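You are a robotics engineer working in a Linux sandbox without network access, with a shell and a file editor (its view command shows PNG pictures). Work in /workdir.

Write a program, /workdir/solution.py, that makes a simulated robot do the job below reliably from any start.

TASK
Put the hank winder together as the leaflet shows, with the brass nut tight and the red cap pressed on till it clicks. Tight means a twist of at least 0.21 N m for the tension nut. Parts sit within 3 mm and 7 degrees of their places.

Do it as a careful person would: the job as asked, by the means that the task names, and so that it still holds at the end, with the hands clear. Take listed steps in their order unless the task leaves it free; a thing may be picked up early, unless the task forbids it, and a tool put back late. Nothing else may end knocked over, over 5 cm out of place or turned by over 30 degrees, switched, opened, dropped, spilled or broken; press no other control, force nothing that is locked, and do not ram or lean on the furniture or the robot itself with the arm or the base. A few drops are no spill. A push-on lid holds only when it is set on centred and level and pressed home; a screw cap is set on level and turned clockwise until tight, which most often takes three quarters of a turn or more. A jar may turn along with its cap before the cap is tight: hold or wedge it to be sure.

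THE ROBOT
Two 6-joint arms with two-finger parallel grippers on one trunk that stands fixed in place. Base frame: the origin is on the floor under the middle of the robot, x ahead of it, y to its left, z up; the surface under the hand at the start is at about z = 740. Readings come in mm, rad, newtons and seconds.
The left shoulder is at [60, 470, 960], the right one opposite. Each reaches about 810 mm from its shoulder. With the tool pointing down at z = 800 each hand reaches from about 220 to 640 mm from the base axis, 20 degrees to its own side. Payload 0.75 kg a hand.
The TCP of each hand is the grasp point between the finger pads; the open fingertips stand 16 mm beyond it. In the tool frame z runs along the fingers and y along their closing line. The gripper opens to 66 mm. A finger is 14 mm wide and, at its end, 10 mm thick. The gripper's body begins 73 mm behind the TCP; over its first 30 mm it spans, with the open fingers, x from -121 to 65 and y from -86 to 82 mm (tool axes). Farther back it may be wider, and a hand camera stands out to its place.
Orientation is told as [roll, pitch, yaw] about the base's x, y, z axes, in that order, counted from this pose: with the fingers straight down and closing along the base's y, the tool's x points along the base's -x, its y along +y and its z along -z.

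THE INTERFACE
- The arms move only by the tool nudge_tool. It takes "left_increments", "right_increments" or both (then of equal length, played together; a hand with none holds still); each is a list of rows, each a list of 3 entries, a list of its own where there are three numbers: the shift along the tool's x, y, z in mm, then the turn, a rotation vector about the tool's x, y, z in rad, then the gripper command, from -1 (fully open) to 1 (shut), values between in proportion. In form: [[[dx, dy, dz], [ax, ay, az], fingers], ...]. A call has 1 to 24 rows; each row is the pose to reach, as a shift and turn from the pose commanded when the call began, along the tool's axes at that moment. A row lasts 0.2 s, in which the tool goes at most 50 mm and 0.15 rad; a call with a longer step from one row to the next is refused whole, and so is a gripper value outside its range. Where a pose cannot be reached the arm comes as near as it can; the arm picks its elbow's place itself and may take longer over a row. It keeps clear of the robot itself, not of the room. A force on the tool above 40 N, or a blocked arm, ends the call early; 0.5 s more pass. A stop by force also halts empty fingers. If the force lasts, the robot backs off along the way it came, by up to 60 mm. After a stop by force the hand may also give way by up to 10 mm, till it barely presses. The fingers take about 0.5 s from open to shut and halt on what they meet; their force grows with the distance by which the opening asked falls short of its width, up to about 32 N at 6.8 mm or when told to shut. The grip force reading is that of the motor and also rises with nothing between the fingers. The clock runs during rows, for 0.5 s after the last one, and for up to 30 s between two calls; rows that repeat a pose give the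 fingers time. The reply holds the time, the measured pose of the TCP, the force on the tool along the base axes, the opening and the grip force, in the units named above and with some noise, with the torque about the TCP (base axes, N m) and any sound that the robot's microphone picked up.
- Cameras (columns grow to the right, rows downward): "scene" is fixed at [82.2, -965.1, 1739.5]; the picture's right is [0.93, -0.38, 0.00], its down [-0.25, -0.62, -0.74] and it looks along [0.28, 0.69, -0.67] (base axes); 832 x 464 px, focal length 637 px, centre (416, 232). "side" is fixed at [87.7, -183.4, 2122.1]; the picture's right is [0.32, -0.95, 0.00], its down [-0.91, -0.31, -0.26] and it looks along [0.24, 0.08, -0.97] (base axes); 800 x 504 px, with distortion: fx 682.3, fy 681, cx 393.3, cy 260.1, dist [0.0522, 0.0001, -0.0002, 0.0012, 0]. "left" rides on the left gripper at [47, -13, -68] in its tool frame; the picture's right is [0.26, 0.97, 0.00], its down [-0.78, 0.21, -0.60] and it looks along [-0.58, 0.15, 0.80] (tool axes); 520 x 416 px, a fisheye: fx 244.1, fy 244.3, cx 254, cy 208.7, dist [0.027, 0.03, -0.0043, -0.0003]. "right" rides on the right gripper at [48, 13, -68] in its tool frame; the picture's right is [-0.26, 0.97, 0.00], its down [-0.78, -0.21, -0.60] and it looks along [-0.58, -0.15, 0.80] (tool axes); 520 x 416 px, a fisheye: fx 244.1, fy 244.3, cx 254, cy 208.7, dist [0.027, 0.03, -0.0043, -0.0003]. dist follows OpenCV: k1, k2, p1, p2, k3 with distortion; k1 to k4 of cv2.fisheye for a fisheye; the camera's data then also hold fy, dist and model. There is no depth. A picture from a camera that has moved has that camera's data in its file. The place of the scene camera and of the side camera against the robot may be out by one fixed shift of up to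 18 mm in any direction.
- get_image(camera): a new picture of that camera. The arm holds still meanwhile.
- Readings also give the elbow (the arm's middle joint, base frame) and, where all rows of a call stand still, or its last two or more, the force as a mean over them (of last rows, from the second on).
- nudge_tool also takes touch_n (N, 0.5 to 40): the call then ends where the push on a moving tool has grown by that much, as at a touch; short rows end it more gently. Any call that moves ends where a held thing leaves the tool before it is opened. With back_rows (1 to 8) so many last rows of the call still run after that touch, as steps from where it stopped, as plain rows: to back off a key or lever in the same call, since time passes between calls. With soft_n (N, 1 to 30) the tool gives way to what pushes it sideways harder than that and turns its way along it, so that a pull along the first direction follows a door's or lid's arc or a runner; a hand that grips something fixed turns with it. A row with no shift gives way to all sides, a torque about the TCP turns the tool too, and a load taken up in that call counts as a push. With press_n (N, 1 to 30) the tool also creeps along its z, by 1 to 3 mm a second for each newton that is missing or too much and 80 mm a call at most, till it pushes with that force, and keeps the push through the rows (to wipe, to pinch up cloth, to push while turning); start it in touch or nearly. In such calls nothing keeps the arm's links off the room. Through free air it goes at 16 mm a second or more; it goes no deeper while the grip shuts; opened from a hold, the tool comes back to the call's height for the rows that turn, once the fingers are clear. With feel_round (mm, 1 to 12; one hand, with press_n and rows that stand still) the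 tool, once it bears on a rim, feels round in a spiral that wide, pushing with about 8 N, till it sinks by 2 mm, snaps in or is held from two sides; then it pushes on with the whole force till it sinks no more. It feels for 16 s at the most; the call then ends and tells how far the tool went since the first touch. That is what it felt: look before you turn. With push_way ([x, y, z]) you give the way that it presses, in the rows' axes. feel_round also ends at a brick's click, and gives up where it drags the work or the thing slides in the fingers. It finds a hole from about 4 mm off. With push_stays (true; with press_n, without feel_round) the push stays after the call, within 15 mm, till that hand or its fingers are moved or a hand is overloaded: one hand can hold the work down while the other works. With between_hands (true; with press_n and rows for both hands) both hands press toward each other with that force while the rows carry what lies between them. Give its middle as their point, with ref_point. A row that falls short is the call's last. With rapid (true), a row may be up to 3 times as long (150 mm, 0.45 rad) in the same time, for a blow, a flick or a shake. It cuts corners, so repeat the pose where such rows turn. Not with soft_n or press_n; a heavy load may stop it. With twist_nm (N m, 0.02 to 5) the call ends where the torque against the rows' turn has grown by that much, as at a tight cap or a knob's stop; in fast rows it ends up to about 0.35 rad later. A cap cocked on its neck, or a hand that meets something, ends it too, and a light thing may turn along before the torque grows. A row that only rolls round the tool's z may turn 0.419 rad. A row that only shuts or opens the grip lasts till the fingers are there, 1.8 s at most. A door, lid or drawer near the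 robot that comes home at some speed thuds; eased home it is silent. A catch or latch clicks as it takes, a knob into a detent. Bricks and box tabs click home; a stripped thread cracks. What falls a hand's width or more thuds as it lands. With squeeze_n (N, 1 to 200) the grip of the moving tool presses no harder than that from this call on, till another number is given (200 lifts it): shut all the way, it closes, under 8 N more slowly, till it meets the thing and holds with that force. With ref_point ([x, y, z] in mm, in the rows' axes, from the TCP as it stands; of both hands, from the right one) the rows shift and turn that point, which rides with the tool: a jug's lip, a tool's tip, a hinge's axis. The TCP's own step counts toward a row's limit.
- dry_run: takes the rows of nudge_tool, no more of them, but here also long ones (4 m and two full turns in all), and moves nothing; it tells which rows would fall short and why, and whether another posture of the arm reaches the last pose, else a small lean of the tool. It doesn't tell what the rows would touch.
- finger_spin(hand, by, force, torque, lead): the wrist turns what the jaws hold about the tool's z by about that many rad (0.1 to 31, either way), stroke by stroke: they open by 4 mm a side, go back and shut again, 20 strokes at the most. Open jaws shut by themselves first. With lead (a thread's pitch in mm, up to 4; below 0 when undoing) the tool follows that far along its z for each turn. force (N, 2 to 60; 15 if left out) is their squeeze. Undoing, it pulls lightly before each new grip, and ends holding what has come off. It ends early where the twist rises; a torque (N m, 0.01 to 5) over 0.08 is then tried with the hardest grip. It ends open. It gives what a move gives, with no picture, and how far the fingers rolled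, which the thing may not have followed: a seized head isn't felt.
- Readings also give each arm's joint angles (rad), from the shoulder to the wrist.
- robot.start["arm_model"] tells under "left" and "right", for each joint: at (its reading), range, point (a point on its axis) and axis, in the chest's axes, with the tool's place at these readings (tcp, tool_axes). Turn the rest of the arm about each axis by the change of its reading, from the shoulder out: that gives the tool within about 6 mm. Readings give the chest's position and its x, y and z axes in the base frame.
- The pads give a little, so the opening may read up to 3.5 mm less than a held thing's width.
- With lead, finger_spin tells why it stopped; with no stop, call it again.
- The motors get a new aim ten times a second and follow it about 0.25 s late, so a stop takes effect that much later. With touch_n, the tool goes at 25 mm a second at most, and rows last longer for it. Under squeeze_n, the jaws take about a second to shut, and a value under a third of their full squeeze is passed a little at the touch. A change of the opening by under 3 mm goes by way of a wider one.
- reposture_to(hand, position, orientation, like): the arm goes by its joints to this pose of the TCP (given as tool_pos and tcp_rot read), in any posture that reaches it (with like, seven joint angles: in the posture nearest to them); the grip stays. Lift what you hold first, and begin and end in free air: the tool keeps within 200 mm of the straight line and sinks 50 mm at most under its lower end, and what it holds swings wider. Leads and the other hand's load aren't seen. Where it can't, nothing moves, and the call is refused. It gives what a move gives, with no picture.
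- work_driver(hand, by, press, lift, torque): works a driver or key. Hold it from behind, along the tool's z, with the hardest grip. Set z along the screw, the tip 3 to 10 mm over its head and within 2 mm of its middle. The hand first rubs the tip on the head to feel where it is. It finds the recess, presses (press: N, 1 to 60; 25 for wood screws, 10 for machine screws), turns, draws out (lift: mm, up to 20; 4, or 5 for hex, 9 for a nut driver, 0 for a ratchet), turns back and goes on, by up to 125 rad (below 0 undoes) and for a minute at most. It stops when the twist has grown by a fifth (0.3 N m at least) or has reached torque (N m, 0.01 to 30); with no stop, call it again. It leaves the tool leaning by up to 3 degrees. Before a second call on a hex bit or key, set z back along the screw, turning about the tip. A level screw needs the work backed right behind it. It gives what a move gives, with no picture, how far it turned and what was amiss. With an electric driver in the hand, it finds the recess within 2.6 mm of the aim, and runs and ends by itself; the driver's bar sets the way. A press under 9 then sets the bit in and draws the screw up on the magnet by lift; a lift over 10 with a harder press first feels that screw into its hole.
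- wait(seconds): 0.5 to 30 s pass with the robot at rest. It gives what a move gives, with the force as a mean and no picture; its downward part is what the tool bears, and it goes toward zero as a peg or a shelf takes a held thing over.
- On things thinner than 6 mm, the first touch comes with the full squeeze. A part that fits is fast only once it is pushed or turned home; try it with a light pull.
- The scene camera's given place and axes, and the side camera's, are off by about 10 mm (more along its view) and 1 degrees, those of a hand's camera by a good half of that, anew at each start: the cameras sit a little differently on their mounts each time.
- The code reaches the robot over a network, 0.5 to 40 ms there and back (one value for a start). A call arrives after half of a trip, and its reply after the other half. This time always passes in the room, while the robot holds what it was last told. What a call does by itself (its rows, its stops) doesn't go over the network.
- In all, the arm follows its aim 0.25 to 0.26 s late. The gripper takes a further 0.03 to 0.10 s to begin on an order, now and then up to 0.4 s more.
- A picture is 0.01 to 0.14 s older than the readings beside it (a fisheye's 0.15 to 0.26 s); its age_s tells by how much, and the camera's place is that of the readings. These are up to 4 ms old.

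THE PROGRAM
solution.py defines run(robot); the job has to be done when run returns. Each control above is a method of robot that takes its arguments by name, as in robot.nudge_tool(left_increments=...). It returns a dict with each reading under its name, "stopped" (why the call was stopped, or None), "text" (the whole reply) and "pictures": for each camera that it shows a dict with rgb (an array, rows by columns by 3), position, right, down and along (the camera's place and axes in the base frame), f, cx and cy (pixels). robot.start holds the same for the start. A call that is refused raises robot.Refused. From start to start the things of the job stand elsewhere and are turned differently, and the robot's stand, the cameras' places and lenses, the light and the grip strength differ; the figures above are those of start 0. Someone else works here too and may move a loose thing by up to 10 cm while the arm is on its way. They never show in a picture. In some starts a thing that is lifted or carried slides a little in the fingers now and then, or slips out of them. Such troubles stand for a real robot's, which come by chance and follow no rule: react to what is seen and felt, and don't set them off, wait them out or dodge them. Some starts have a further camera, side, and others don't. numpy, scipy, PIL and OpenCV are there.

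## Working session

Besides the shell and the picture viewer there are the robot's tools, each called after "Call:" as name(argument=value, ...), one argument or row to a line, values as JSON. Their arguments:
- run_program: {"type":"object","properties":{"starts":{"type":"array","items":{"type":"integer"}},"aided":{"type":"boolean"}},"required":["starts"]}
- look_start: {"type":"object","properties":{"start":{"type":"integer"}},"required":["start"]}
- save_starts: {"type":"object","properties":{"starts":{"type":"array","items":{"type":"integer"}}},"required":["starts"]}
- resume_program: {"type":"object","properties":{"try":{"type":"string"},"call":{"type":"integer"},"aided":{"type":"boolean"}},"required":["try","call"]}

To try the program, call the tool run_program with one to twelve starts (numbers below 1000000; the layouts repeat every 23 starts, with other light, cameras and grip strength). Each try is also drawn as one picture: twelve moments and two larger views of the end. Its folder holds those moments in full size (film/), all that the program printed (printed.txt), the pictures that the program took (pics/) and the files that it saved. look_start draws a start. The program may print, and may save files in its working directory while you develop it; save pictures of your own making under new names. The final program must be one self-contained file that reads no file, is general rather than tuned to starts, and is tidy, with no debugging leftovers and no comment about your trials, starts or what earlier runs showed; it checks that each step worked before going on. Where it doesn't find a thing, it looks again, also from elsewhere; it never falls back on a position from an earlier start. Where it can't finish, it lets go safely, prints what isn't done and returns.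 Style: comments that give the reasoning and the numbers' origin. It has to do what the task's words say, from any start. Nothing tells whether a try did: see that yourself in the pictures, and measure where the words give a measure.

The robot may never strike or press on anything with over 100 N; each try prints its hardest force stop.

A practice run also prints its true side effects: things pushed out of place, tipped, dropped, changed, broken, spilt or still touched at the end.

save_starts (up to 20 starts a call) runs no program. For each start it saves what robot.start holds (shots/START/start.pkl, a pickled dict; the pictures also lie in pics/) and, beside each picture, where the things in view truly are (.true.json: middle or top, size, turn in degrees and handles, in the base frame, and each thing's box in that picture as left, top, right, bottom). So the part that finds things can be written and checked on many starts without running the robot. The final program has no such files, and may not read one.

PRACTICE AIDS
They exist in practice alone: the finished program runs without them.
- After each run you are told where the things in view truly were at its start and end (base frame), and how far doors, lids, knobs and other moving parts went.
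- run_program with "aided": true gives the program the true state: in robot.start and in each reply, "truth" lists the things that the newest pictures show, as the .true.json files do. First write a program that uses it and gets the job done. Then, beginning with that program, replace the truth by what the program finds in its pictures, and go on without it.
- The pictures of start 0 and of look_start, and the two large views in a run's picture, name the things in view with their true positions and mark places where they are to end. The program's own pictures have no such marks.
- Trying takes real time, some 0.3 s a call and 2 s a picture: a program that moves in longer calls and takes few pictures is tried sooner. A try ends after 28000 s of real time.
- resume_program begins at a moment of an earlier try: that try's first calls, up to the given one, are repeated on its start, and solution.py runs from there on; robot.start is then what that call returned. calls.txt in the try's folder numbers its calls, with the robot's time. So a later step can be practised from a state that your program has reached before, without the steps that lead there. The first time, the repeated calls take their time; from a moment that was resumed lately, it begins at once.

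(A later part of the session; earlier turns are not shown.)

```bash
cd /workdir && cat src/c_parts.py src/d_hand.py
```

```text
# ------------------------------------------------------------------------------------------------ the parts
# A part's own frame has its origin under its middle and z upward, as it stands in the finished winder.

SMOOTH, CREASE, HOLE, SEAM = range(4)
BORE = 4.3  # radius of the holes
SHADE = np.float32(0.85)  # how much a colour counts that has the right hue but is too dark, between the fingers


class Paint:
    """Ranges of ln R/G, ln G/B and ln brightness, as measured on the parts."""

    def __init__(self, *ranges):
        self.low, self.high = np.array(ranges, np.float32).T
        self.vivid = np.any(self.low[:2] * self.high[:2] > 0)  # not a grey, as most of the background is

    def __call__(self, colours, shaded=False):
        """1 within the ranges, fading to 0 outside them. In the shade, the right hue alone counts for most of that."""
        beyond = (colours - np.clip(colours, self.low, self.high)) / np.float32([0.05, 0.07, 0.15])
        hue, brightness = np.exp(-0.5 * dot(beyond[..., :2], beyond[..., :2])), np.exp(-0.5 * beyond[..., 2] ** 2)
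        return hue * np.maximum(brightness, SHADE * (shaded & (beyond[..., 2] < 0)))


CORK = Paint((0.31, 0.55), (0.30, 0.60), (-0.9, 0.3))
YARN = Paint((-1.6, -0.45), (-0.05, 0.35), (-1.8, 0.3))
BLACK = Paint((-0.1, 0.2), (-0.2, 0.1), (-2.0, -0.5))
PALE = Paint((0.0, 0.14), (-0.07, 0.08), (-0.15, 1.2))
BRASS = Paint((0.12, 0.55), (0.65, 2.0), (-1.2, 0.7))
BLUE = Paint((-1.4, -0.06), (-1.5, -0.22), (-1.2, 0.8))
BROWN = Paint((0.36, 0.75), (0.12, 0.50), (-1.3, 0.1))
RED = Paint((0.7, 2.0), (-0.15, 0.3), (-1.3, 0.4))


def paleness(colours):
    """Steel and white plastic are brighter than the table, or at least a little warmer."""
    return PALE(colours) * np.clip(2 * colours[..., 2] + 9 * colours[..., 0] - 0.25, 0, 1)


class Shape:
    """What a part looks like: points along its edges, points on its faces, and its paint."""

    def __init__(self, name, height, paints, reversible, mirror=False):
        self.name, self.height, self.paints, self.reversible, self.mirror = name, height, paints, reversible, mirror
        self.middle = Z * height / 2
        self.edges = np.zeros((0, 17))  # point, tangent, the normals of the two faces that meet, way out, kind, paint
        self.faces = np.zeros((0, 7))  # point, normal, paint
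        self.solid = None  # points all over it, closely set
        self.discs = []  # (z, radius) of cross sections that can hide the part's own edges
        self.ring = np.zeros((0, 3))  # the line guide's white ring; it tells which end is up
        self.round = False

    def add_edge(self, points, tangents, first, second, kind, out=None, paint=0):
        columns = np.broadcast_arrays(points, tangents, first, second, first + second if out is None else out)
        self.edges = np.vstack([self.edges, np.hstack([*columns, np.tile((kind, paint), (len(points), 1))])])

    def add_face(self, points, normals, paint=0):
        self.faces = np.vstack([self.faces, np.c_[np.hstack(np.broadcast_arrays(points, normals)), [paint] * len(points)]])

    def add_hole(self, centre, normal):
        radial = spokes(14)
        self.add_edge(centre + BORE * radial, np.cross(Z, radial), normal, normal, HOLE, -radial, len(self.paints) - 1)
        return self

    def turned(self, *profile, band=None):
        """A solid of revolution, from (radius, z) corners that run from the bottom's middle to the top's.

        band: the one stretch of the profile that has the first paint, if the rest has the second.
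        """
        self.round, self.profile = True, np.array(profile, float)
        self.radius = self.profile[:, 0].max()
        steps = np.diff(self.profile, axis=0)
        normals = unit(steps[:, ::-1] * (1, -1))
        for i, (start, step, (outward, upward)) in enumerate(zip(self.profile, steps, normals)):
            paint, radial = int(band not in (None, i)), spokes(int(1.6 * start[0]) + 10)
            circle, tangents = start[0] * radial + start[1] * Z, np.cross(Z, radial)
            if i and np.linalg.det(steps[i - 1:i + 1]) > 0:
                self.add_edge(circle, tangents, normals[i - 1, 0] * radial + normals[i - 1, 1] * Z,
                              outward * radial + upward * Z, CREASE, paint=paint)
                self.discs.append(start[::-1])
            if i == band:
                self.add_edge(circle, tangents, radial, radial, SEAM, -Z)
                self.add_edge(circle + step[1] * Z, tangents, radial, radial, SEAM, Z)
            if step[1] > 5:
                self.discs += [(z, r - 0.3) for r, z in start + np.outer((0.2, 0.5, 0.8), step)]
            for r, z in start + np.outer(spaced(norm(step)), step):
                radial = spokes(int(r) + 3)
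                self.add_face(r * radial + z * Z, outward * radial + upward * Z, paint)
                if abs(step[1]) > 3:  # as on a prism of 32 faces, whose edges show only in its outline
                    radial, before, after = (spokes(32, phase) for phase in (0, -0.5, 0.5))
                    self.add_edge(r * radial + z * Z, unit(step[0] * radial + step[1] * Z),
                                  outward * before + upward * Z, outward * after + upward * Z, SMOOTH, paint=paint)
        self.solid = np.vstack([r * spokes(int(4 * r) + 4) + z * Z for start, step in zip(self.profile, steps)
                                for r, z in start + np.outer(np.linspace(0, 1, int(norm(step) / 1.5) + 2), step)])
        for (r, z), normal in ((profile[0], -Z), (profile[-1], Z)):
            if r > 0:
                self.add_hole(z * Z, normal)
        return self

    def boxed(self, *size):
        self.half = np.array(size) / 2
        self.radius = norm(self.half[:2])
        centre, axes = Z * self.half[2], np.eye(3)
        self.solid = block(-self.half, self.half, 1.5) + centre
        for k in range(3):
            along, u, v = np.roll(axes, -k, 0)
            spread = [(2 * spaced(2 * dot(self.half, axis), gap) - 1) for axis, gap in ((along, 4.5), (u, 5), (v, 5))]
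            for a, b in grid((1, -1), (1, -1)):
                self.add_edge(centre + self.half * (np.outer(spread[0], along) + a * u + b * v), along, a * u, b * v, CREASE)
            for a in (1, -1):
                self.add_face(centre + self.half * (grid(*spread[1:]) @ [u, v] + a * along), a * along)
        return self

    def ringed(self, z, radius):
        self.ring = spokes(12)[:, (0, 2, 1)] * radius + z * Z
        self.solid = np.vstack([self.solid, spokes(32)[:, (0, 2, 1)] * (radius + 1) + z * Z])
        return self

    def likeness(self, colours, which, shaded):
        """How well each colour matches the paint that is given for it."""
        return np.choose(which.astype(int), [paint(colours, shaded) for paint in self.paints])

    def shows_paint(self, sight, normals):
        """Seen at a flat angle, any face mirrors the room. Polished steel is pale only where it mirrors the ceiling."""
        facing = dot(sight, normals)
        return 2 * facing * normals[..., 2] - sight[..., 2] > 0.2 if self.mirror else facing > 0.3

    def unhidden(self, points, eyes):
        """Which of the part's points no cross section of its own hides from the eyes; all in its frame."""
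        shown = np.ones(points.shape[:-1], bool)
        sight = eyes - points
        for z, radius in self.discs:
            share = (z - points[..., 2]) / (sight[..., 2] + 1e-9)
            shown &= (share < 1e-3) | (norm((points + share[..., None] * sight)[..., :2]) > radius)
        return shown


def spokes(count, phase=0.0):
    return about(Z, (np.arange(count) + phase) * 2 * np.pi / count)[:, :3, 0]


def spaced(length, gap=4.0):
    count = max(1, round(length / gap))
    return (np.arange(count) + 0.5) / count


WASHER = Shape("cork washer", 12, [CORK], True).turned((BORE, 0), (21, 0), (21, 12), (BORE, 12))
SPOOL = Shape("spool", 40, [YARN, BLACK], True).turned((BORE, 0), (27.8, 0), (27.8, 3), (27.2, 3), (27.2, 37), (27.8, 37),
                                                       (27.8, 40), (BORE, 40), band=3)
CONE = Shape("cone", 16, [PALE], False).turned((BORE, 0), (18, 0), (18, 9), (10, 16), (BORE, 16))
NUT = Shape("nut", 19, [BRASS], False).turned((BORE, 0), (7.6, 0), (7.6, 6), (15.8, 6), (15.8, 18.7), (BORE, 18.7))
GUIDE = Shape("line guide", 52, [BRASS], False).boxed(18, 12, 52).ringed(59, 6)
BUSH = Shape("bush", 28, [PALE], True, mirror=True).turned((BORE, 0), (13, 0), (13, 28), (BORE, 28))
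ARM = Shape("winding arm", 16, [BLUE], True).boxed(160, 28, 16)
CAP = Shape("red cap", 19, [RED], False).turned((BORE, 0), (10.8, 0), (10.8, 15.3), (7.7, 18.8), (0, 18.8))
PEG = Shape("peg", 67, [BROWN], False).turned((0, 0), (4.6, 0), (4.6, 14.3), (7.8, 14.3), (7.8, 55), (10.3, 57.6),
                                              (10.3, 63.5), (6, 67), (0, 67))
PIN_LENGTH = 14.0
PEG_HOLE = 65.0  # from the arm's middle hole
for hole_x in (-PEG_HOLE, 0, PEG_HOLE):
    ARM.add_hole(hole_x * X, -Z).add_hole(hole_x * X + ARM.height * Z, Z)


def spins(shape):
    """The turns about its axis that leave a part as it was."""
    return about(Z, np.arange(0, 360, 10 if shape.round else 180) * DEG)


def slid(shape, T):
    """The pose T and, for the winding arm, others along its length: with its three holes, a stretch of it fits anywhere."""
    return T @ at(np.outer(np.arange(-6, 7) * PEG_HOLE / 5 if shape is ARM else [0], X))


def flipped(shape, T):
    return T @ at(shape.height * Z) @ about(Y, np.pi)


def aligned(shape, T, like):
    """The pose T, turned as the part's symmetry allows to be nearest to another."""
    if shape.reversible and dot(axis_of(T), axis_of(like)) < 0:
        T = flipped(shape, T)
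    if shape.round:
        return frame(like[:3, 0], axis_of(T), place_of(T))
    return T if dot(T[:3, 0], like[:3, 0]) > 0 else T @ about(Z, np.pi)


# ------------------------------------------------------------------------------------------------ fitting a part

class Trace:
    """The edges that a shape would show in one picture, for each of many poses, and what the picture has there."""

    STEP = 0.75  # px between the samples across an edge

    def __init__(self, shape, poses, view, reach):
        """reach: how far to search to either side of an edge, in mm."""
        edges = shape.edges
        eyes = apply(inv(poses), view.eye[None])[:, 0]
        # A face seen within 3 degrees of edge-on is one line, not two.
        least = 0.05 * norm(eyes - shape.middle)[:, None] * (edges[:, 15] != SMOOTH)
        first, second = (eyes @ edges[:, k:k + 3].T - dot(edges[:, :3], edges[:, k:k + 3]) > least for k in (6, 9))
        outline = (first != second) | first & (edges[:, 15] == SEAM)
        owner, index = np.nonzero(outline | first & (edges[:, 15] != SMOOTH))
        shown = shape.unhidden(edges[index, :3], eyes[owner])
        owner, index = owner[shown], index[shown]
        point, tangent, face_a, face_b, out = np.moveaxis(rotate(poses[owner], edges[index, :15].reshape(-1, 5, 3)), 1, 0)
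        point = point + place_of(poses)[owner]
        sight = unit(view.eye - point)
        normal = np.cross(sight, tangent)
        length = norm(normal)  # an edge seen end-on counts for little
        normal = unit(normal) * np.sign(dot(normal, out))[:, None]
        uv = view.project(point)
        across = view.project(point + normal) - uv
        scale = norm(across) + 1e-6
        count = int(np.clip(reach * np.median(scale) / self.STEP, 1, 16)) + 4 if len(uv) else 5
        step = self.STEP * max(1.0, reach * np.median(scale) / self.STEP / 16) if len(uv) else 1
        across *= (step / scale)[:, None]
        rgb = view.rgb(uv[:, None] + across[:, None] * np.arange(-count, count + 1)[:, None])
        colours = colour_of(rgb)

        # An edge is a step in colour with the part's paint behind it; a hole's rim is a step into the dark.
        change = (colours[:, 2:] - colours[:, :-2])[:, 2:-2] * np.float32([1.5, 1.2, 1])
        strength = norm(change)
        hole, outline = (edges[index, 15] == HOLE)[:, None], outline[owner, index][:, None]
        strength = np.where(hole, strength * (change[..., 2] < 0), strength)
        which = edges[index, 16:].astype(int)
        paint = shape.likeness(colours, which, view.shaded)
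        painted = (first[owner, index] & shape.shows_paint(sight, face_a) | second[owner, index] & shape.shows_paint(sight, face_b)
                   | (edges[index, 15] == SMOOTH) & (not shape.mirror))[:, None]
        behind = np.where(outline | hole, paint[:, :-6], np.maximum(paint[:, :-6], paint[:, 6:]))
        support = strength / (strength + 0.08) * np.where(painted, behind, 0.7)
        # Where the paint goes on outside, it is no outline; but a grey may well lie in front of another grey.
        vivid = np.array([paint.vivid for paint in shape.paints])[which]
        spill = paint * np.where(vivid, 0.8, 0.4 * (paint > SHADE))
        support *= np.where(outline & (painted | vivid), 1 - spill[:, 6:], 1)
        offsets = np.arange(3 - count, count - 2)
        best = (support * np.exp(-0.5 * (offsets / (count - 3.0)) ** 2)).argmax(1)
        rows = np.arange(len(uv))
        self.support = support[rows, best]
        # Its place is taken from the plain values: in logarithms a blurred edge seems to lie toward its dark side.
        best, fraction = peak(norm(rgb[:, 2:] - rgb[:, :-2]), best + 2)
        self.miss = (best - 2 + fraction + offsets[0]) * step / scale  # mm along the normal
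        self.owner, self.scale, self.weight = owner, scale, length * view.shows(point)
        self.firm = (outline | hole)[:, 0] & (painted[:, 0] | view.shaded)  # edges that are sure to show; a crease may not
        middles = apply(poses, shape.middle[None])[:, 0]
        self.slopes = np.hstack([normal, np.cross(point - middles[owner], normal)])


def paint_score(shape, poses, view):
    """For each pose, how many of the visible face points have the part's colour, less those that do not."""
    faces = shape.faces[::max(1, len(shape.faces) // 150)]
    points, normals = apply(poses, faces[:, :3]), rotate(poses, faces[:, 3:6])
    sight = unit(view.eye - points)
    weight = np.maximum(dot(sight, normals), 0) * view.shows(points) * shape.shows_paint(sight, normals)
    weight *= shape.unhidden(np.broadcast_to(faces[:, :3], points.shape), apply(inv(poses), view.eye[None]))
    paint = shape.likeness(view.colour(view.project(points)), faces[:, 6], view.shaded)
    score = (weight * (paint - 0.7)).sum(1) * len(shape.faces) / len(faces)
    if len(shape.ring):
        uv = view.project(apply(poses, shape.ring))
        score += 2 * (view.clear(uv) * paleness(view.colour(uv))).sum(1)
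    return score


class Fit:
    """The best of many guessed poses, each moved until the shape's edges lie on those in the pictures.

    give: how far the guesses may be off, as (shift along x, y, z, turn about x, y, z) in the given axes.
    """

    def __init__(self, shape, views, guesses, reaches=(7, 5, 3, 2, 1.2), give=(20, 20, 20, 0.6, 0.6, 0.6), axes=np.eye(4)):
        axes = np.kron(np.eye(2), axes[:3, :3])
        stiffness = axes @ np.diag(np.array(give) ** -2.0) @ axes.T
        poses, moved = guesses, np.zeros((len(guesses), 6))
        for reach in (*reaches, None):
            traces = [Trace(shape, poses, view, reach or 1.0) for view in views]
            owner, miss, support, weight, firm, slopes, scale = (
                np.concatenate([getattr(trace, name) for trace in traces])
                for name in ("owner", "miss", "support", "weight", "firm", "slopes", "scale"))
            belongs = (owner == np.arange(len(poses))[:, None]).astype(np.float32)
            tolerance = np.hypot(0.3 * (reach or 1.0), 0.6 / scale)
            step, left = np.zeros((len(poses), 6)), miss
            for _ in range(3 if reach else 0):
                weighted = slopes * (weight * support ** 2 * np.where(firm, 1, 0.4) / (tolerance ** 2 + left ** 2))[:, None]
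                normal = (belongs @ (weighted[:, :, None] * slopes[:, None]).reshape(-1, 36)).reshape(-1, 6, 6)
                pull = belongs @ (weighted * miss[:, None]) - moved @ stiffness
                step = np.linalg.solve(normal + stiffness + np.diag([0.01] * 3 + [10] * 3), pull[..., None])[..., 0]
                left = miss - dot(slopes, step[owner])
            middles = apply(poses, shape.middle[None])[:, 0]
            poses, moved = at(middles + step[:, :3]) @ pose(step[:, 3:]) @ at(-middles) @ poses, moved + step
            hit = support * np.exp(-0.25 * (left / tolerance) ** 2)
            scores = belongs @ (weight * np.where(firm, hit - 0.25, 0.6 * (hit - 0.15)))
            scores += 0.4 * sum(paint_score(shape, poses, view) for view in views)
            if reach:
                keep = np.argsort(-scores)[:max(3, len(poses) // 2)]
                poses, moved = poses[keep], moved[keep]
        best = scores.argmax()
        self.pose, self.score = poses[best], scores[best]
        mine = weight * firm * (owner == best)
        self.edges = mine.sum()  # how much of it was in view
        self.quality = (mine * hit).sum() / (self.edges + 1)  # about 0.6 for a true fit, under 0.25 for a false one
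        self.good = self.quality > 0.28 and self.score > 0


def directions(count):
    """Unit vectors spread evenly over the sphere, from straight up to straight down."""
    z = np.linspace(1, -1, count)
    return about(Z, 2.4 * np.arange(count))[:, :3, 0] * np.sqrt(1 - z ** 2)[:, None] + np.outer(z, Z)


def resting_poses(shape, spot):
    """Guesses at how a part may lie with its middle over spot, which is on the surface under it."""
    if shape.round:
        axes = directions(70)[:40 if shape.reversible else None]
        poses = frame(np.array([0.6, 0.8, 0.01]), axes, 0 * Z)
    else:
        sides = [about(X, 0), about(X, 90 * DEG)]
        sides += [about(Y, 15 * DEG), about(Y, -15 * DEG)] if shape is ARM else [about(Y, 90 * DEG)]
        poses = np.concatenate([about(Z, np.arange(0, 180 if shape is ARM else 360, 12) * DEG) @ side for side in sides])
    poses = poses @ at(-shape.middle)
    return at(spot - np.outer(apply(poses, shape.edges[:, :3])[..., 2].min(1), Z)) @ poses
# ------------------------------------------------------------------------------------------------ the hands

def friction_band(q):
    """Middle and half width of the range of (command - angle) in which each joint sticks.

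    Measured by driving the joints to and fro. The shoulder's grows with the arm's weight, so with its reach.
    """
    lever = 306 * np.sin(q[1] + 0.196) + FOREARM * np.sin(q[1] + q[2])
    middle = np.array([0, 0.5 - 0.0022 * lever, -0.35, 0, -0.15, 0])
    half = np.array([0.14, 0.62 + 0.001 * lever, 0.45, 0.05, 0.18, 0.13])
    return middle * DEG, half * DEG


class Load:
    """A part in the fingers, and its pose in tool axes. It stands in for the grasp as that has turned out."""

    def __init__(self, part, grasp, tool):
        self.part, self.opening, self.width = part, grasp.opening, grasp.width
        self.origin, self.pose = tool @ inv(grasp.tool), inv(grasp.tool)

    @property
    def tool(self):
        return inv(self.pose)


class Hand:
    """One arm. Its joints are springs with dry friction; the readings tell exactly where they have got to."""

    def __init__(self, robot, side, calibration, sounds):
        self.robot, self.side, self.calibration, self.sounds = robot, side, calibration, sounds
        self.slots = slice(0, 15) if side == "left" else slice(15, 30)
        self.casts = []
        self.note(robot.start)
        self.lead = friction_band(self.q)[0]  # how far each joint's command is believed to be ahead of its angle
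        self.ways = np.zeros(6)  # which way each joint went when that was last known
        self.friction = np.ones(6)  # this arm's bands against the usual ones; learnt as it goes
        self.opening = OPEN
        self.load = None

    def note(self, reading):
        self.reading = reading
        self.q = inverse(self.side, read_pose(reading, self.side))
        self.width = reading[self.side + "_width"]
        self.listen(reading)

    def listen(self, reply):
        self.sounds += " ".join(re.findall(r"heard:(.*)", reply.get("text", ""))).replace(",", " ").split()

    def tool_at(self, q):
        error = self.calibration.state[self.slots]
        return at(error[6:9]) @ forward(self.side, q + error[:6])

    def joints_for(self, T):
        error = self.calibration.state[self.slots]
        return inverse(self.side, at(-error[6:9]) @ T, JOINT_MIN[2] - 0.06) - error[:6]

    @property
    def tool(self):
        return self.tool_at(self.q)

    @property
    def holding(self):
        return self.load is not None and self.width > self.load.width - 6

    @property
    def slack(self):
        """A resting shoulder sticks till its command has gone on by up to 0.45 degrees: so many mm at the tool."""
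        return 0.45 * DEG * max(norm((place_of(self.tool) - SHOULDER[self.side])[:2]), 400)

    def band(self, q):
        middle, half = friction_band(q)
        return middle, half * self.friction

    def send(self, steps, **options):
        """One call, from poses relative to the last command. False if it was stopped."""
        rows = [[place_of(step).tolist(), turn_of(step).tolist(), 1 - 2 * self.opening / OPEN] for step in steps]
        try:
            self.note(self.robot.nudge_tool(**{self.side + "_increments": rows}, **options))
        except self.robot.Refused as refusal:
            raise Trouble(f"a move was refused ({refusal})") from None
        if self.reading["stopped"]:  # the command is then the measured pose
            self.lead, self.ways = np.zeros((2, 6))
        return not self.reading["stopped"]

    def commands(self, path):
        """Commands for the rows of path, and the way that each joint goes last. Each leads by its friction."""
        middle, half = self.band(self.q)
        angles, ways, commands = self.q, 0, [self.q + self.lead]
        wanted = self.q + np.clip(self.lead, middle - half, middle + half)
        for q in path:
            middle, half = self.band(q)
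            moves = abs(q - angles) > 0.025 * DEG
            ways = np.where(moves, np.sign(q - angles), ways)
            wanted = np.where(moves, q + middle + ways * half, wanted)
            angles = np.where(moves, q, angles)
            # Where a joint turns back its command leaps, and a row may take only 50 mm and 0.15 rad.
            step = inv(forward(self.side, commands[-1])) @ forward(self.side, wanted)
            excess = max(1, norm(place_of(step)) / 45, norm(turn_of(step)) / 0.135)
            commands.append(commands[-1] + (wanted - commands[-1]) / excess)
        return np.array(commands), ways

    def learn(self, before, ways):
        """After a move through free air: a joint that has turned back shows how wide its band is."""
        middle, half = self.band(self.q)
        if norm(self.q - before) < 0.15:
            excess = ways * (self.lead - middle) / half - 1
            learnt = self.friction * (1 + (ways * self.ways < 0) * np.clip(0.25 * excess, -0.15, 0.15))
            self.friction = np.clip(learnt, 0.5, 1.8)
            middle, half = self.band(self.q)
        # A joint that has moved trails at the band's edge; one that has not is somewhere within the band.
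        moved = (ways != 0) & (abs(self.q - before) > 0.06 * DEG)
        self.lead = np.where(moved, middle + ways * half, np.clip(self.lead, middle - half, middle + half))
        self.ways = np.where(moved, ways, self.ways)

    def play(self, path, pressing=False, **options):
        """Take the joints through the rows of path. False if something has stopped them.

        pressing: the tool may be held up. It then pushes with 1 to 2 N for each mm that it falls short, and the
        next call takes that push off again.
        """
        path, stops = list(path), 0
        while path:
            before, rows, path = self.q, path[:24], path[24:]
            commands, ways = self.commands(rows)
            poses = forward(self.side, commands)
            arrived = self.send(inv(poses[0]) @ poses[1:], **options)
            if arrived:
                self.lead = commands[-1] - self.q
                if not pressing:
                    self.learn(before, ways)
            if self.load and not self.holding:
                raise Trouble("it is not between the fingers")
            if not arrived:
                stops += 1
                if self.q[2] > STRETCHED or stops > 2:
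                    return False
                path = rows[norm(np.array(rows) - self.q).argmin():] + rows[-1:] + path
        return True

    def line(self, goal, pace, start=None):
        """Joint rows that take the wrist straight to a tool pose, gently at both ends; pace is in mm a row."""
        q = np.array([self.q if start is None else self.joints_for(start), self.joints_for(goal)])
        ends = self.tool_at(q)
        wrists = place_of(ends) - WRIST_TO_TCP * axis_of(ends)
        length = max(norm(wrists[1] - wrists[0]) + WRIST_TO_TCP * angle(*axis_of(ends)), 280 * abs(q[1] - q[0])[3:].sum())
        count = int(length / pace) + 3
        speeds = np.minimum(np.minimum(np.arange(count) + 1, count - np.arange(count)), 3)
        shares = (np.cumsum(speeds) / speeds.sum())[:, None]
        poses = self.tool_at(q[0] + shares * (q[1] - q[0]))
        poses[:, :3, 3] = wrists[0] + shares * (wrists[1] - wrists[0]) + WRIST_TO_TCP * axis_of(poses)
        return self.joints_for(poses)

    def go(self, goal, pace=8.0, **options):
        path = self.line(goal, pace)
        return self.play([*path, path[-1]], **options)

    def miss(self, goal, point):
        """How far a point that rides with the tool is from where it would be with the tool at goal."""
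        return apply(self.tool, point) - apply(goal, point)

    def steer(self, goal, point, sink, **options):
        """A small move that puts point where goal has it; sideways only, unless it is to sink.

        Turning back, the shoulder and the elbow miss by some mm. So the elbow rests and the shoulder only ever sinks,
        while the waist and the wrist, which have little friction, make up the rest with a lean of under a degree.
        """
        def error(q):
            T = self.tool_at(q)
            return np.r_[(apply(goal, point) - apply(T, point)) * (1, 1, sink), 25 * turn_of(goal @ inv(T))]

        q, joints = self.q, np.eye(6)[[0, 1, 3, 4, 5] if sink else [0, 3, 4, 5]]
        for _ in range(2):
            slopes = np.array([error(q) - error(q + 1e-3 * joint) for joint in joints]) / 1e-3
            q = q + np.linalg.solve(slopes @ slopes.T + 50 * np.eye(len(joints)), slopes @ error(q)) @ joints
        return self.play([q] * 2, **options)

    def settle(self, goal, point, tolerance):
        """In free air, from above: correct until point is within tolerance of its goal sideways, and not above it."""
        for _ in range(6):
            miss = self.miss(goal, point)
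            if norm(miss[:2]) > 4 or miss[2] > 12:
                self.go(at(max(miss[2] - 12, min(miss[2], 4)) * Z) @ goal)
            elif miss[2] > 1.2 or norm(miss[:2]) > tolerance:
                self.steer(goal, point, miss[2] > 1.2)
            else:
                break

    def lower(self, goal, point, step, way=Z):
        """Go down to goal step by step, or until the tool is held up. Gives the height that is left.

        In long steps the elbow joins in, which makes them less exact.
        """
        left = self.miss(goal, point)[2]
        for height in np.linspace(left, 0, max(int(np.ceil(left / step)), 0) + 1)[1:]:
            aim = at(height / way[2] * way) @ goal
            arrived = self.go(aim, 5, pressing=True) if step > 5 else self.steer(aim, point, True, pressing=True)
            left = self.miss(goal, point)[2]
            if left > height + self.slack + 4 * (step > 5) or not arrived:
                break
        return left

    def roll(self, turn, step, **options):
        """Turn the last joint alone, by step a row; all else keeps its command."""
        command = self.q + self.lead + turn * np.eye(6)[5]
        arrived = self.send(about(Z, np.linspace(0, turn, int(abs(turn) / step) + 2)[1:]), **options)
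        if arrived:
            self.lead = command - self.q
        return arrived

    def grip(self, opening, **options):
        self.opening = opening
        self.play([self.q] * 3, **options)

    def look(self):
        self.note(self.robot.wait(seconds=0.5))  # a picture is up to 0.26 s old, and the arm may still have been settling
        reply = self.robot.get_image(camera=self.side)
        self.listen(reply)
        view = View(self, reply["pictures"][self.side])
        view.balance()
        return view
```

```bash
cd /workdir && cat src/e_room.py src/f_plan.py
```

```text
# ------------------------------------------------------------------------------------------------ the room

BOARD_TOP, BASE_TOP, TALLEST = 749.0, 754.0, 816.0
# On the base, in its frame: place and height of the tip.
FEED_SPINDLE, ARM_SPINDLE, SOCKET = np.array([[0, 115, 834.6], [0, -65, 810.6], [0, 52, 774.0]])
STACKS = (FEED_SPINDLE, (WASHER, SPOOL, CONE, NUT)), (SOCKET, (GUIDE,)), (ARM_SPINDLE, (BUSH, ARM, CAP))
NUT_THREAD = 7.2  # how far above its seat the nut rests on the thread before it is turned
PAPER = Paint((-0.05, 0.2), (-0.15, 0.1), (0.35, 2.0))


def groundness(colours):
    table = np.exp(-0.5 * (norm(colours[..., :2]) / 0.03) ** 2) * (abs(colours[..., 2]) < 0.35)
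    return np.maximum(table, np.maximum(*(norm(colours[..., :2] - c[:2]) < 0.1 for c in (WOOD, GREEN))))


def post(x, y, top, radius):
    points = block((-radius, -radius, top), (radius, radius, top), 1)
    return points[norm(points[:, :2]) <= radius] + (x, y, 0)


def slab(x, y, top, half_x, half_y):
    return block((x - half_x, y - half_y, top), (x + half_x, y + half_y, top), 1.3)


def board_fittings():
    """The board's locating pins, rails, peg cups and the line guide's holder, in its frame."""
    pins = (-95, -120), (-95, -45), (-95, 30), (-95, 115), (-10, -125), (85, 115)
    return np.vstack([post(x, y, 755, 3) for x, y in pins] + [slab(-10, y, 757, 20, 4) for y in (-5, 85)]
                     + [post(90, y, 764, 11) for y in (-50, 20)] + [slab(90, -125, 765, 16, 13)])


def gripper_body():
    """Points on the rail, the cameras and the wrist, in tool axes, some 4 mm larger than measured."""
    return np.vstack([block((-37, -82, -102), (37, 82, -72), 9), block((35, -32, -100), (72, 32, -60), 9),
                      block((-124, -32, -142), (-60, 32, -92), 12), block((-45, -45, -240), (50, 45, -110), 25)])


@lru_cache(maxsize=32)
def gripper_fingers(width):
    """Points on both fingers, close enough together to notice a spindle."""
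    rings = np.concatenate([finger(side, width, 5.0) for side in (1, -1)])
    between = (rings + np.roll(rings, 1, 1)) / 2
    return np.concatenate([rings, between[:, (1, 2, 5, 6)]], 1).reshape(-1, 3)


BODY = gripper_body()
DECK = slab(130, 0, 838, 34, 650)  # the robot's own, which carries both arms: up to x = 160 and z = 833, and a margin


class Heights:
    """The height of whatever stands on the table, on a 2 mm grid."""

    CORNER, STEP, SIZE = np.array([100.0, -900.0]), 2.0, (450, 800)

    def __init__(self, z=None):
        self.z = np.full(self.SIZE, TABLE, np.float32) if z is None else z

    def cells(self, points):
        index = ((points[..., :2] - self.CORNER) / self.STEP + 0.5).astype(int)
        return np.clip(index[..., 0], 0, self.SIZE[0] - 1), np.clip(index[..., 1], 0, self.SIZE[1] - 1)

    def plus(self, *clouds):
        z = self.z.copy()
        for points in clouds:
            np.maximum.at(z, self.cells(points), points[:, 2])
        return Heights(z)

    def widened(self, margin, operation=cv2.dilate):
        size = 2 * round(margin / self.STEP) + 1
        return Heights(operation(self.z, cv2.getStructuringElement(cv2.MORPH_ELLIPSE if size > 3 else 0, (size, size))))

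    def under(self, points):
        return self.z[self.cells(points)]

    def gap(self, poses, points):
        """For each pose, how far the lowest of the points is above what is under it."""
        gaps = [np.zeros(0)]
        for first in range(0, len(poses), 100):
            moved = apply(poses[first:first + 100], points)
            gaps.append((moved[..., 2] - self.under(moved)).min(1))
        return np.concatenate(gaps)


def votes(views, points, tests, on_table=None):
    """For each colour test, the share of the pictures in which each point looks that colour; near ones count more.

    Floor and leaflet are pale as well, so paleness counts only where the line of sight ends on_table.
    """
    totals, weights = np.zeros((len(tests), len(points))), np.full(len(points), 0.15)
    for view in views:
        uv = view.project(points)
        weight = view.clear(uv) * np.minimum(250 / norm(points - view.eye), 1) ** 3
        seen = np.nonzero(weight > 0.08)[0]
        colours = view.colour(uv[seen])
        weights[seen] += weight[seen]
        behind = view.eye + (points[seen] - view.eye) * ((TABLE - view.eye[2]) / (points[seen, 2:] - view.eye[2]))
        for total, test in zip(totals, tests):
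            total[seen] += weight[seen] * test(colours) * (on_table(behind) if test is paleness else 1)
    return totals / weights


def find_leaflet(views):
    """Pose of the middle of the leaflet's foot, 420 mm wide: paper behind that line and none in front of it."""
    xs, ys, best = np.arange(450, 900, 4), np.arange(-700, 500, 4), (0.3, None)
    paper = votes(views, grid(xs, ys, [TABLE]), [PAPER]).reshape(len(xs), len(ys))
    for yaw in np.arange(-18, 19, 1.5) * DEG:
        spots = apply(about(Z, yaw), grid(xs, ys, [TABLE]))
        turned = sample(paper, (spots[:, 1::-1] - (ys[0], xs[0])) / 4).reshape(paper.shape)
        strip = cv2.blur(turned, (420 // 4, 3))
        score = (strip[4:] - strip[:-4]).ravel()
        if score.max() > best[0]:
            best = score.max(), pose(yaw * Z, spots[score.argmax() + 2 * len(ys)])
    return best[1]


def find_table(views, board):
    """The table's near edge (x) and left edge (y), going outward across the board, whose middle is given."""
    xs, ys = board[0] + np.arange(120, -400, -4), board[1] + np.arange(-120, 400, 4)
    ground = votes(views, grid(xs, ys, [TABLE]), [groundness]).reshape(len(xs), len(ys))
    rows, columns = (np.percentile(ground, 88, axis) for axis in (1, 0))
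    return xs[np.cumsum(rows - 0.5).argmax()], ys[np.cumsum(columns - 0.5).argmax()]


def leaflet_points(foot):
    """The sheet leans back 134 mm on its way up to 265 mm; it is taken 8 mm nearer and 25 mm wider on either side."""
    points = block((-8, -235, 0), (200, 235, 0), 1.3)
    points[:, 2] = np.minimum((points[:, 0] + 10) * 265 / 134, 275)
    return apply(foot, points)


class Part:
    def __init__(self, shape):
        self.shape = shape
        self.pose = None  # unknown until it is found
        self.last_seen = None
        self.views = []  # the pictures that show it where it lies now
        self.fitted = False  # in its place on the winder
        self.failed = []  # the tool poses at which taking it has not worked

    @property
    def middle(self):
        return apply(self.pose, self.shape.middle)


def telling_views(views, spot, count=3):
    """The nearest pictures that show spot well and from clearly different directions."""
    around = spot + 12 * np.vstack([np.eye(3), -np.eye(3)])
    shown = {view: view.clear(view.project(around)).mean() for view in views}
    chosen = []
    for view in sorted(views, key=lambda view: norm(view.eye - spot) / (shown[view] + 0.01) ** 2):
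        if shown[view] > 0.6 and all(angle(view.eye - spot, other.eye - spot) > 15 * DEG for other in chosen):
            chosen.append(view)
    return chosen[:count]


class Room:
    def __init__(self, calibration):
        self.calibration = calibration
        self.parts = [Part(shape) for shape in (WASHER, SPOOL, CONE, NUT, GUIDE, BUSH, ARM, CAP, PEG, PEG)]
        self.leaflet = self.near_edge = self.left_edge = None
        self.fixtures, self.mapped_base = Heights(), np.eye(4)

    @property
    def board(self):
        return BOARD.pose(self.calibration.state)

    @property
    def base(self):
        return BASE.pose(self.calibration.state)

    def map_fixtures(self):
        """Everything but the parts. Until the leaflet is found, a long one is assumed close behind the board."""
        for part in self.parts:
            if part.fitted:  # it has gone along with the base
                part.pose = self.base @ inv(self.mapped_base) @ part.pose
        self.mapped_base = self.base
        on_board = np.vstack([slab(0, 0, BOARD_TOP, *BOARD.half), board_fittings()])
        on_base = np.vstack([slab(0, 0, BASE_TOP, *BASE.half), post(*FEED_SPINDLE, 4), post(*ARM_SPINDLE, 4),
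                             slab(*SOCKET, 16, 13), slab(0, -400, 800, 250, 170)])  # the last is the other kit
        feet = [self.leaflet] if self.leaflet is not None else [
            at((self.board[0, 3] + 170, y, TABLE)) for y in (-400, 0, 400)]
        self.fixtures = Heights().plus(apply(self.board, on_board), apply(self.base, on_base), DECK,
                                       *map(leaflet_points, feet))

    def heights(self, without=None):
        return self.fixtures.plus(*(apply(part.pose, part.shape.solid) for part in self.parts
                                    if part.pose is not None and part is not without))

    def loose(self, besides=None):
        return [part for part in self.parts if part.pose is not None and not part.fitted and part is not besides]

    def gone(self, part, view):
        """Whether a picture has a clear line of sight to where the part was, and does not show it there."""
        shape = part.shape
        points, normals = apply(part.pose, shape.faces[:, :3]), rotate(part.pose, shape.faces[:, 3:6])
        sight = unit(view.eye - points)
        steps = points + sight * np.arange(12, 130, 4)[:, None, None]
        open_view = (self.heights(without=part).widened(4).under(steps) < steps[..., 2]).all(0)
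        facing = np.maximum(dot(sight, normals), 0) * shape.shows_paint(sight, normals)
        weight = facing * open_view * view.shows(points) * (norm(view.eye - points) < 260)
        paint = shape.likeness(view.colour(view.project(points)), shape.faces[:, 6], view.shaded)
        return weight.sum() > 0.5 * facing.sum() and weight @ paint < 0.15 * weight.sum()

    def on_table(self, points):
        """Which points lie over the open table, at least 6 mm inside its edges and in front of the leaflet."""
        inside = (points[:, 0] > self.near_edge + 6) & (points[:, 1] < self.left_edge - 6)
        if self.leaflet is None:
            return inside
        behind, beside, _ = apply(inv(self.leaflet), points).T
        return inside & ((behind < -6) | (abs(beside) > 225 + np.maximum(behind, 0)))

    def fit(self, shape, views, guesses):
        """Fit a loose part. If it seems to stand flat on table, board or base, it is tried exactly so as well:
        pictures from above tell its height and tilt less well than that does."""
        fit = Fit(shape, views, guesses)
        if shape is ARM:
            fit = Fit(shape, views, slid(shape, fit.pose))
        T = fit.pose if axis_of(fit.pose)[2] > 0 else flipped(shape, fit.pose)
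        x, y, bottom = place_of(T)
        level = max([TABLE] + [top for plate, top in ((BOARD, BOARD_TOP), (BASE, BASE_TOP)) if np.all(
            abs(apply(inv(plate.pose(self.calibration.state)), place_of(T))[:2]) < plate.half)])
        if angle(axis_of(T), Z) < 25 * DEG and abs(bottom - level) < 14:
            T = frame(T[:3, 0], Z, (x, y, level))
            T = T if axis_of(fit.pose)[2] > 0 else flipped(shape, T)
            flat = Fit(shape, views, T[None], (5, 3, 2, 1.2), (20, 20, 0.2, 0.003, 0.003, 0.6))
            if flat.score > 0.85 * fit.score:
                return flat
        return fit

    def candidates(self, parts, views):
        """Fits of these parts' shapes at the spots where their colours show from all sides, each with its pictures."""
        xs, ys = np.arange(self.near_edge - 40, 780, 3), np.arange(self.base[1, 3] - 230, self.left_edge + 60, 3)
        spots = grid(xs, ys, [TABLE])
        spots[:, 2] = self.fixtures.widened(6, cv2.erode).under(spots)
        free = (spots[:, 2] < 760) & (self.heights().under(spots) <= self.fixtures.under(spots))
        shapes, heights = list(dict.fromkeys(part.shape for part in parts)), np.array([9, 18, 28, 42])
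        tests = [paleness if shape.paints[0] is PALE else shape.paints[0] for shape in shapes]
        levels = np.array([votes(views, spots + height * Z, tests, self.on_table) for height in heights])
        # When only a few parts are left to find, fainter spots are tried as well.
        spare, faint = (2, 0.3) if len(parts) > 3 else (5, 0.08)
        for k, shape in enumerate(shapes):
            blurred = [cv2.GaussianBlur((free * level).reshape(len(xs), -1), (0, 0), min(shape.radius, 16) / 6).ravel()
                       for level in levels[heights < shape.height + 8, k]]
            strength, extent = np.max(blurred, 0), max(shape.radius, shape.height / 2)
            lookalikes = sum(part.shape.paints[0] is shape.paints[0] for part in parts)
            for tried in range(lookalikes + spare):
                if strength.max() < (0.08 if tried < lookalikes else faint):
                    break
                spot = spots[strength.argmax()].copy()
                core = (norm(spots - spot) < 1.7 * extent) & (strength > 0.7 * strength.max())
                spot[:2] = spots[core, :2].mean(0)
                strength[norm(spots[:, :2] - spot[:2]) < 1.1 * extent + 8] = 0
                chosen = telling_views(views, spot + 12 * Z)
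                if len(chosen) > 1:
                    yield self.fit(shape, chosen, resting_poses(shape, spot)), shape, chosen

    def find(self, parts, views):
        """Find these parts in the pictures. The best fits choose first, and no two parts share a spot."""
        for fit, shape, chosen in sorted(self.candidates(parts, views), key=lambda candidate: -candidate[0].score):
            middle = apply(fit.pose, shape.middle)
            taken = any(norm(part.middle - middle) < 16 for part in self.parts if part.pose is not None)
            wanted = [part for part in parts if part.shape is shape and part.pose is None]
            if wanted and not taken and fit.good:
                wanted[0].pose, wanted[0].views = fit.pose, chosen
# ------------------------------------------------------------------------------------------------ planning a move

# Where to take hold: x and z on the part, its width there, azimuth of the closing line, cost. The lower the hold,
# the more of the pads is on the part. The winding arm is taken by an end only to bring it nearer.
HOLDS = {
    WASHER: [(0, 6.5, 42, 0, 0), (0, 8.5, 42, 0, 0.4), (0, 10.5, 42, 0, 1.2)],
    SPOOL: [(0, 20, 56, 0, 0), (0, 28, 56, 0, 0.2), (0, 35, 56, 0, 0.8)],
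    CONE: [(0, 5.8, 36, 0, 0), (0, 7.5, 36, 0, 0.6)],
    NUT: [(0, 11, 32, 0, 0), (0, 13, 32, 0, 0.2), (0, 16, 32, 0, 1)],
    GUIDE: [(0, z, width, azimuth, cost) for z, cost in ((30, 0), (38, 0.2), (46, 0.8))
            for width, azimuth in ((12, 0), (18, 90))],
    BUSH: [(0, 13, 26, 0, 0), (0, 18, 26, 0, 0.2), (0, 23, 26, 0, 0.8)],
    ARM: [(0, 7, 28, 0, 0), (0, 11, 28, 0, 0.4)] + [(x, 9, 28, 0, abs(x) / 50) for x in (-65, -35, 35, 65)],
    CAP: [(0, 7.5, 22, 0, 0), (0, 10, 22, 0, 0.3), (0, 13, 22, 0, 1)],
    PEG: [(0, 23, 16, 0, 0), (0, 30, 16, 0, 0.6), (0, 40, 16, 0, 1), (0, 50, 16, 0, 1.3)],
}


def way_out(T):
    """The direction nearest to upward that keeps the fingers in their planes."""
    closing = T[..., :3, 1]
    return unit(Z - closing * closing[..., 2:])


class Grasp:
    """A way to hold a part. lean: between the tool's axis and the part's, about the closing line."""

    def __init__(self, shape, hold, lean):
        x, z, self.width, azimuth, cost = hold
        self.tool = at((x, 0, z)) @ about(Z, azimuth * DEG) @ about(Y, lean) @ POINTING_DOWN @ at(-BITE)
        self.lean, self.fits = lean, x == 0 and abs(lean) < 56 * DEG
        self.opening = min(OPEN, (2 * shape.radius if shape.round else self.width) + 14)  # 7 mm clear on either side
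        self.cost = cost + 1.8 * min(abs(lean), np.pi - abs(lean)) ** 2


class Space:
    """Tells how good tool poses are, among all things but the part to be moved."""

    def __init__(self, room, part):
        others = room.heights(without=part)
        self.tight, self.wide = others.widened(2), others.widened(8)
        self.body = room.heights().widened(4)

    def costs(self, hand, tools, opening, rise=60, picking=False, near=False):
        """Infinite where the gripper would touch, or where the pose or the one rise above it is out of reach.

        near: a pose that takes little moving is preferred.
        """
        costs = np.full(len(tools), np.inf)
        index = np.nonzero(axis_of(tools)[:, 2] < -np.cos(63 * DEG))[0]
        for up in (0, rise):
            index = index[room_to_limits(hand.joints_for(at(up * Z) @ tools[index])) > 0]
        fingers = gripper_fingers(opening)
        for back in (0, 25) if picking else (0,):
            index = index[self.tight.gap(at(back * way_out(tools[index])) @ tools[index], fingers) > 1.0]
        index = index[(self.body if picking else self.wide).gap(tools[index], BODY) > 2]
        q, raised = (hand.joints_for(at(up * Z) @ tools[index]) for up in (0, rise))
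        costs[index] = (0.8 * (self.wide.gap(tools[index], fingers[::3]) < 0)
                        + 0.5 * (self.wide.gap(tools[index], BODY[::5]) < 15)
                        + 1.5 * abs(tools[index, 2, 1]) + 0.4 * (1 + axis_of(tools[index])[:, 2])
                        + 7 * np.maximum(STRETCHED - np.minimum(q, raised)[:, 2], 0)
                        + 2 * np.maximum(0.55 - q[:, 4], 0)  # a nearly straight wrist is singular too
                        + 0.15 * q[:, 3] ** 2 + 0.03 * q[:, 5] ** 2 + 0.8 * near * np.minimum(norm(q - hand.q), 0.8))
        return costs


class Seat:
    """Where a part is to be let go, as poses that will all do, and how far above that it meets its spindle or hole."""

    def __init__(self, poses, depth=0.0):
        self.poses, self.pose, self.depth, self.final = poses, poses[0], depth, depth > 0


class Move:
    """A part picked with a hand at a tool pose and taken to a seat."""

    def __init__(self, cost=np.inf, hand=None, grasp=None, tool=None, seat=None):
        self.cost, self.hand, self.grasp, self.tool, self.seat = cost, hand, grasp, tool, seat


class Planner:
    """Chooses how to get a part to its seat: at once, or by way of a free spot."""

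    RELAY = 2.0  # the cost of setting a part down on the way

    def __init__(self, room, hands, part, seat):
        self.room, self.hands, self.part, self.shape, self.seat = room, hands, part, part.shape, seat
        self.space = Space(room, part)
        self.grasps = [[Grasp(self.shape, hold, lean * DEG) for lean in range(-180, 180, 5)] for hold in HOLDS[self.shape]]
        self.upright = [[grasp for grasp in row[24:49:2] if grasp.fits] for row in self.grasps[:2]]
        self.known = {}

    def fitting_cost(self, hand, grasp):
        """Of putting the part in its seat with this grasp."""
        if grasp.fits and (hand, grasp) not in self.known:
            costs = self.space.costs(hand, self.seat.poses @ grasp.tool, grasp.opening, self.seat.depth + 25)
            reach = norm((place_of(self.seat.pose) - SHOULDER[hand.side])[:2])
            # A stretched arm is the less exact, and a leaning camera sees little of the base and of the part's tilt:
            # beyond about 25 degrees a relay is the better way.
            self.known[hand, grasp] = costs.min() + max(reach - 620, 0) / 40 + min(10 * grasp.lean ** 2, 5)
        return self.known.get((hand, grasp), np.inf)

    def picks(self, T, grasps, near=None):
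        """For each hand and grasp, the best way to pick the part up from pose T."""
        shape = self.shape
        if shape.round:  # so that one of the spins has the closing line level
            T = frame(Z + 1e-3 * X, axis_of(T), place_of(T))
        poses = np.concatenate([side @ spins(shape) for side in ([T, flipped(shape, T)] if shape.reversible else [T])])
        variants = [(poses, 0)]
        if shape is ARM:  # it rolls into line with the pads as they close, which lets the tool lean across it
            variants += [(poses @ at(shape.middle) @ about(X, skew * DEG) @ at(-shape.middle), 0.07 * abs(skew))
                         for skew in (7, -7, 14, -14, 21, -21)]
        elif abs(T[2, 2]) < 0.7:  # a thin part on its side leaves little room under its axis
            variants.append((at(2.5 * Z) @ poses, 0.6))
        extra = np.repeat([cost for _, cost in variants], len(poses))
        poses = np.concatenate([poses for poses, _ in variants])
        moves = []
        for hand in self.hands:
            for row in grasps:
                tools = poses @ np.array([grasp.tool for grasp in row])[:, None]
                costs = self.space.costs(hand, tools.reshape(-1, 4, 4), row[0].opening, picking=True, near=hand is near)
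                costs = costs.reshape(len(row), -1) + extra + 0.7 * (near not in (None, hand))
                for failed in self.part.failed:  # what has not worked gives way to something else
                    costs += (norm(place_of(tools - failed)) < 12) & (norm(norm((tools - failed)[..., :3, :3])) < 0.45)
                moves += [Move(cost.min() + grasp.cost, hand, grasp, tool[cost.argmin()])
                          for grasp, cost, tool in zip(row, costs, tools) if cost.min() < np.inf]
        return sorted(moves, key=lambda move: move.cost)

    def direct(self, picks):
        best = Move()
        for move in picks:
            if move.cost < best.cost and move.cost + self.fitting_cost(move.hand, move.grasp) < best.cost:
                best = Move(move.cost + self.fitting_cost(move.hand, move.grasp), move.hand, move.grasp, move.tool, self.seat)
        return best

    def free_spots(self, away_from=None, count=4):
        """Flat, roomy spots on or beside the board, as well within both arms' reach as may be."""
        board, base = place_of(self.room.board), place_of(self.room.base)
        reach = min(self.shape.radius, 30) + 8
        spots = grid(board[0] + np.arange(-165, 100, 8), np.arange(base[1], board[1] + 130, 8), [0])
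        heights = self.space.tight
        spots[:, 2] = heights.under(spots)
        flat = heights.widened(reach).under(spots) - heights.widened(0.6 * reach, cv2.erode).under(spots) < 1
        spots = spots[flat & (spots[:, 2] < BOARD_TOP + 1) & (spots[:, 0] > self.room.near_edge + 55)]
        if away_from is not None:
            spots = spots[norm(spots[:, :2] - away_from[:2]) > 120]
        right, left = (norm((spots - SHOULDER[side])[:, :2]) for side in ("right", "left"))
        costs = np.maximum(right - 560, 0) / 40 + np.maximum(left - 560, 0) / 80
        for margin in (12, 25, 45):
            costs += np.minimum((heights.widened(reach + margin).under(spots) - spots[:, 2]) / 30, 0.5)
        chosen = []
        for spot in spots[np.argsort(costs)]:
            if len(chosen) < count and all(norm(spot - other) > 40 for other in chosen):
                chosen.append(spot)
        return chosen

    def set_down(self, spot, tilt, grasp):
        """The part's poses, all round, resting on spot with its axis tilted about the closing line."""
        T = about(grasp.tool[:3, 1], tilt) @ at(-self.shape.middle)
        return at(spot - Z * apply(T, self.shape.solid)[:, 2].min()) @ about(Z, np.arange(0, 360, 15) * DEG) @ T

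    def onward_cost(self, T):
        """Of the move that follows once the part rests at T, if there is room for it; 6 stands for a further relay."""
        key = tuple(np.r_[place_of(T), axis_of(T), T[:2, 0] ** 2, T[0, 0] * T[1, 0]][:6 if self.shape.round else 9].round(2))
            self.known[key] = np.inf
            if self.space.wide.gap(T[None], self.shape.solid[::7]) > -1:
                cost = self.direct(self.picks(T, self.upright[:1 if self.shape is ARM else 2])).cost
                self.known[key] = min(cost, np.inf if self.shape is ARM else 6)

    def relay(self, picks, best, away_from=None):
        """Set the part down upright, or so nearly that it falls upright; failing that, on its side."""
        # A peg stands on its thin pin only if set down straight; the squat parts right themselves from 25 degrees.
        slack = () if self.shape in (PEG, GUIDE, ARM) else (8, -8, 16, -16, 24, -24)
        tilts = [(tilt, 0.06 * abs(tilt)) for tilt in (0, *slack)]
        if self.shape is not ARM:
            tilts += [(tilt, 3 + 0.03 * (abs(tilt) - 90)) for tilt in (90, -90, 105, -105)]
        for spot in self.free_spots(away_from):
            for move in picks:
                for tilt, penalty in tilts:
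                    cost = move.cost + self.RELAY + penalty
                    tool = move.grasp.tool
                    if cost < best.cost and axis_of(about(tool[:3, 1], tilt * DEG) @ tool)[2] < -0.49:
                        poses = self.set_down(spot, tilt * DEG, move.grasp)
                        rests = self.set_down(spot, round(tilt / 90) * 90 * DEG, move.grasp)
                        costs = cost + self.space.costs(move.hand, poses @ tool, move.grasp.opening)
                        costs += [self.onward_cost(T) if so_far < best.cost else np.inf for T, so_far in zip(rests, costs)]
                        if costs.min() < best.cost:
                            seat = Seat(poses[costs < costs.min() + 0.6])
                            best = Move(costs.min(), move.hand, move.grasp, move.tool, seat)
        return best

    def plan(self, near=None, away_from=None):
        """The first move of the best way to the seat, or else to a spot away_from a place; None if there is none."""
        picks = self.picks(self.part.pose, self.grasps, near)
        best = self.direct(picks) if away_from is None else Move()
        if picks and best.cost > self.RELAY + picks[0].cost:
            best = self.relay(picks, best, away_from)
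        return best if best.hand else None
```

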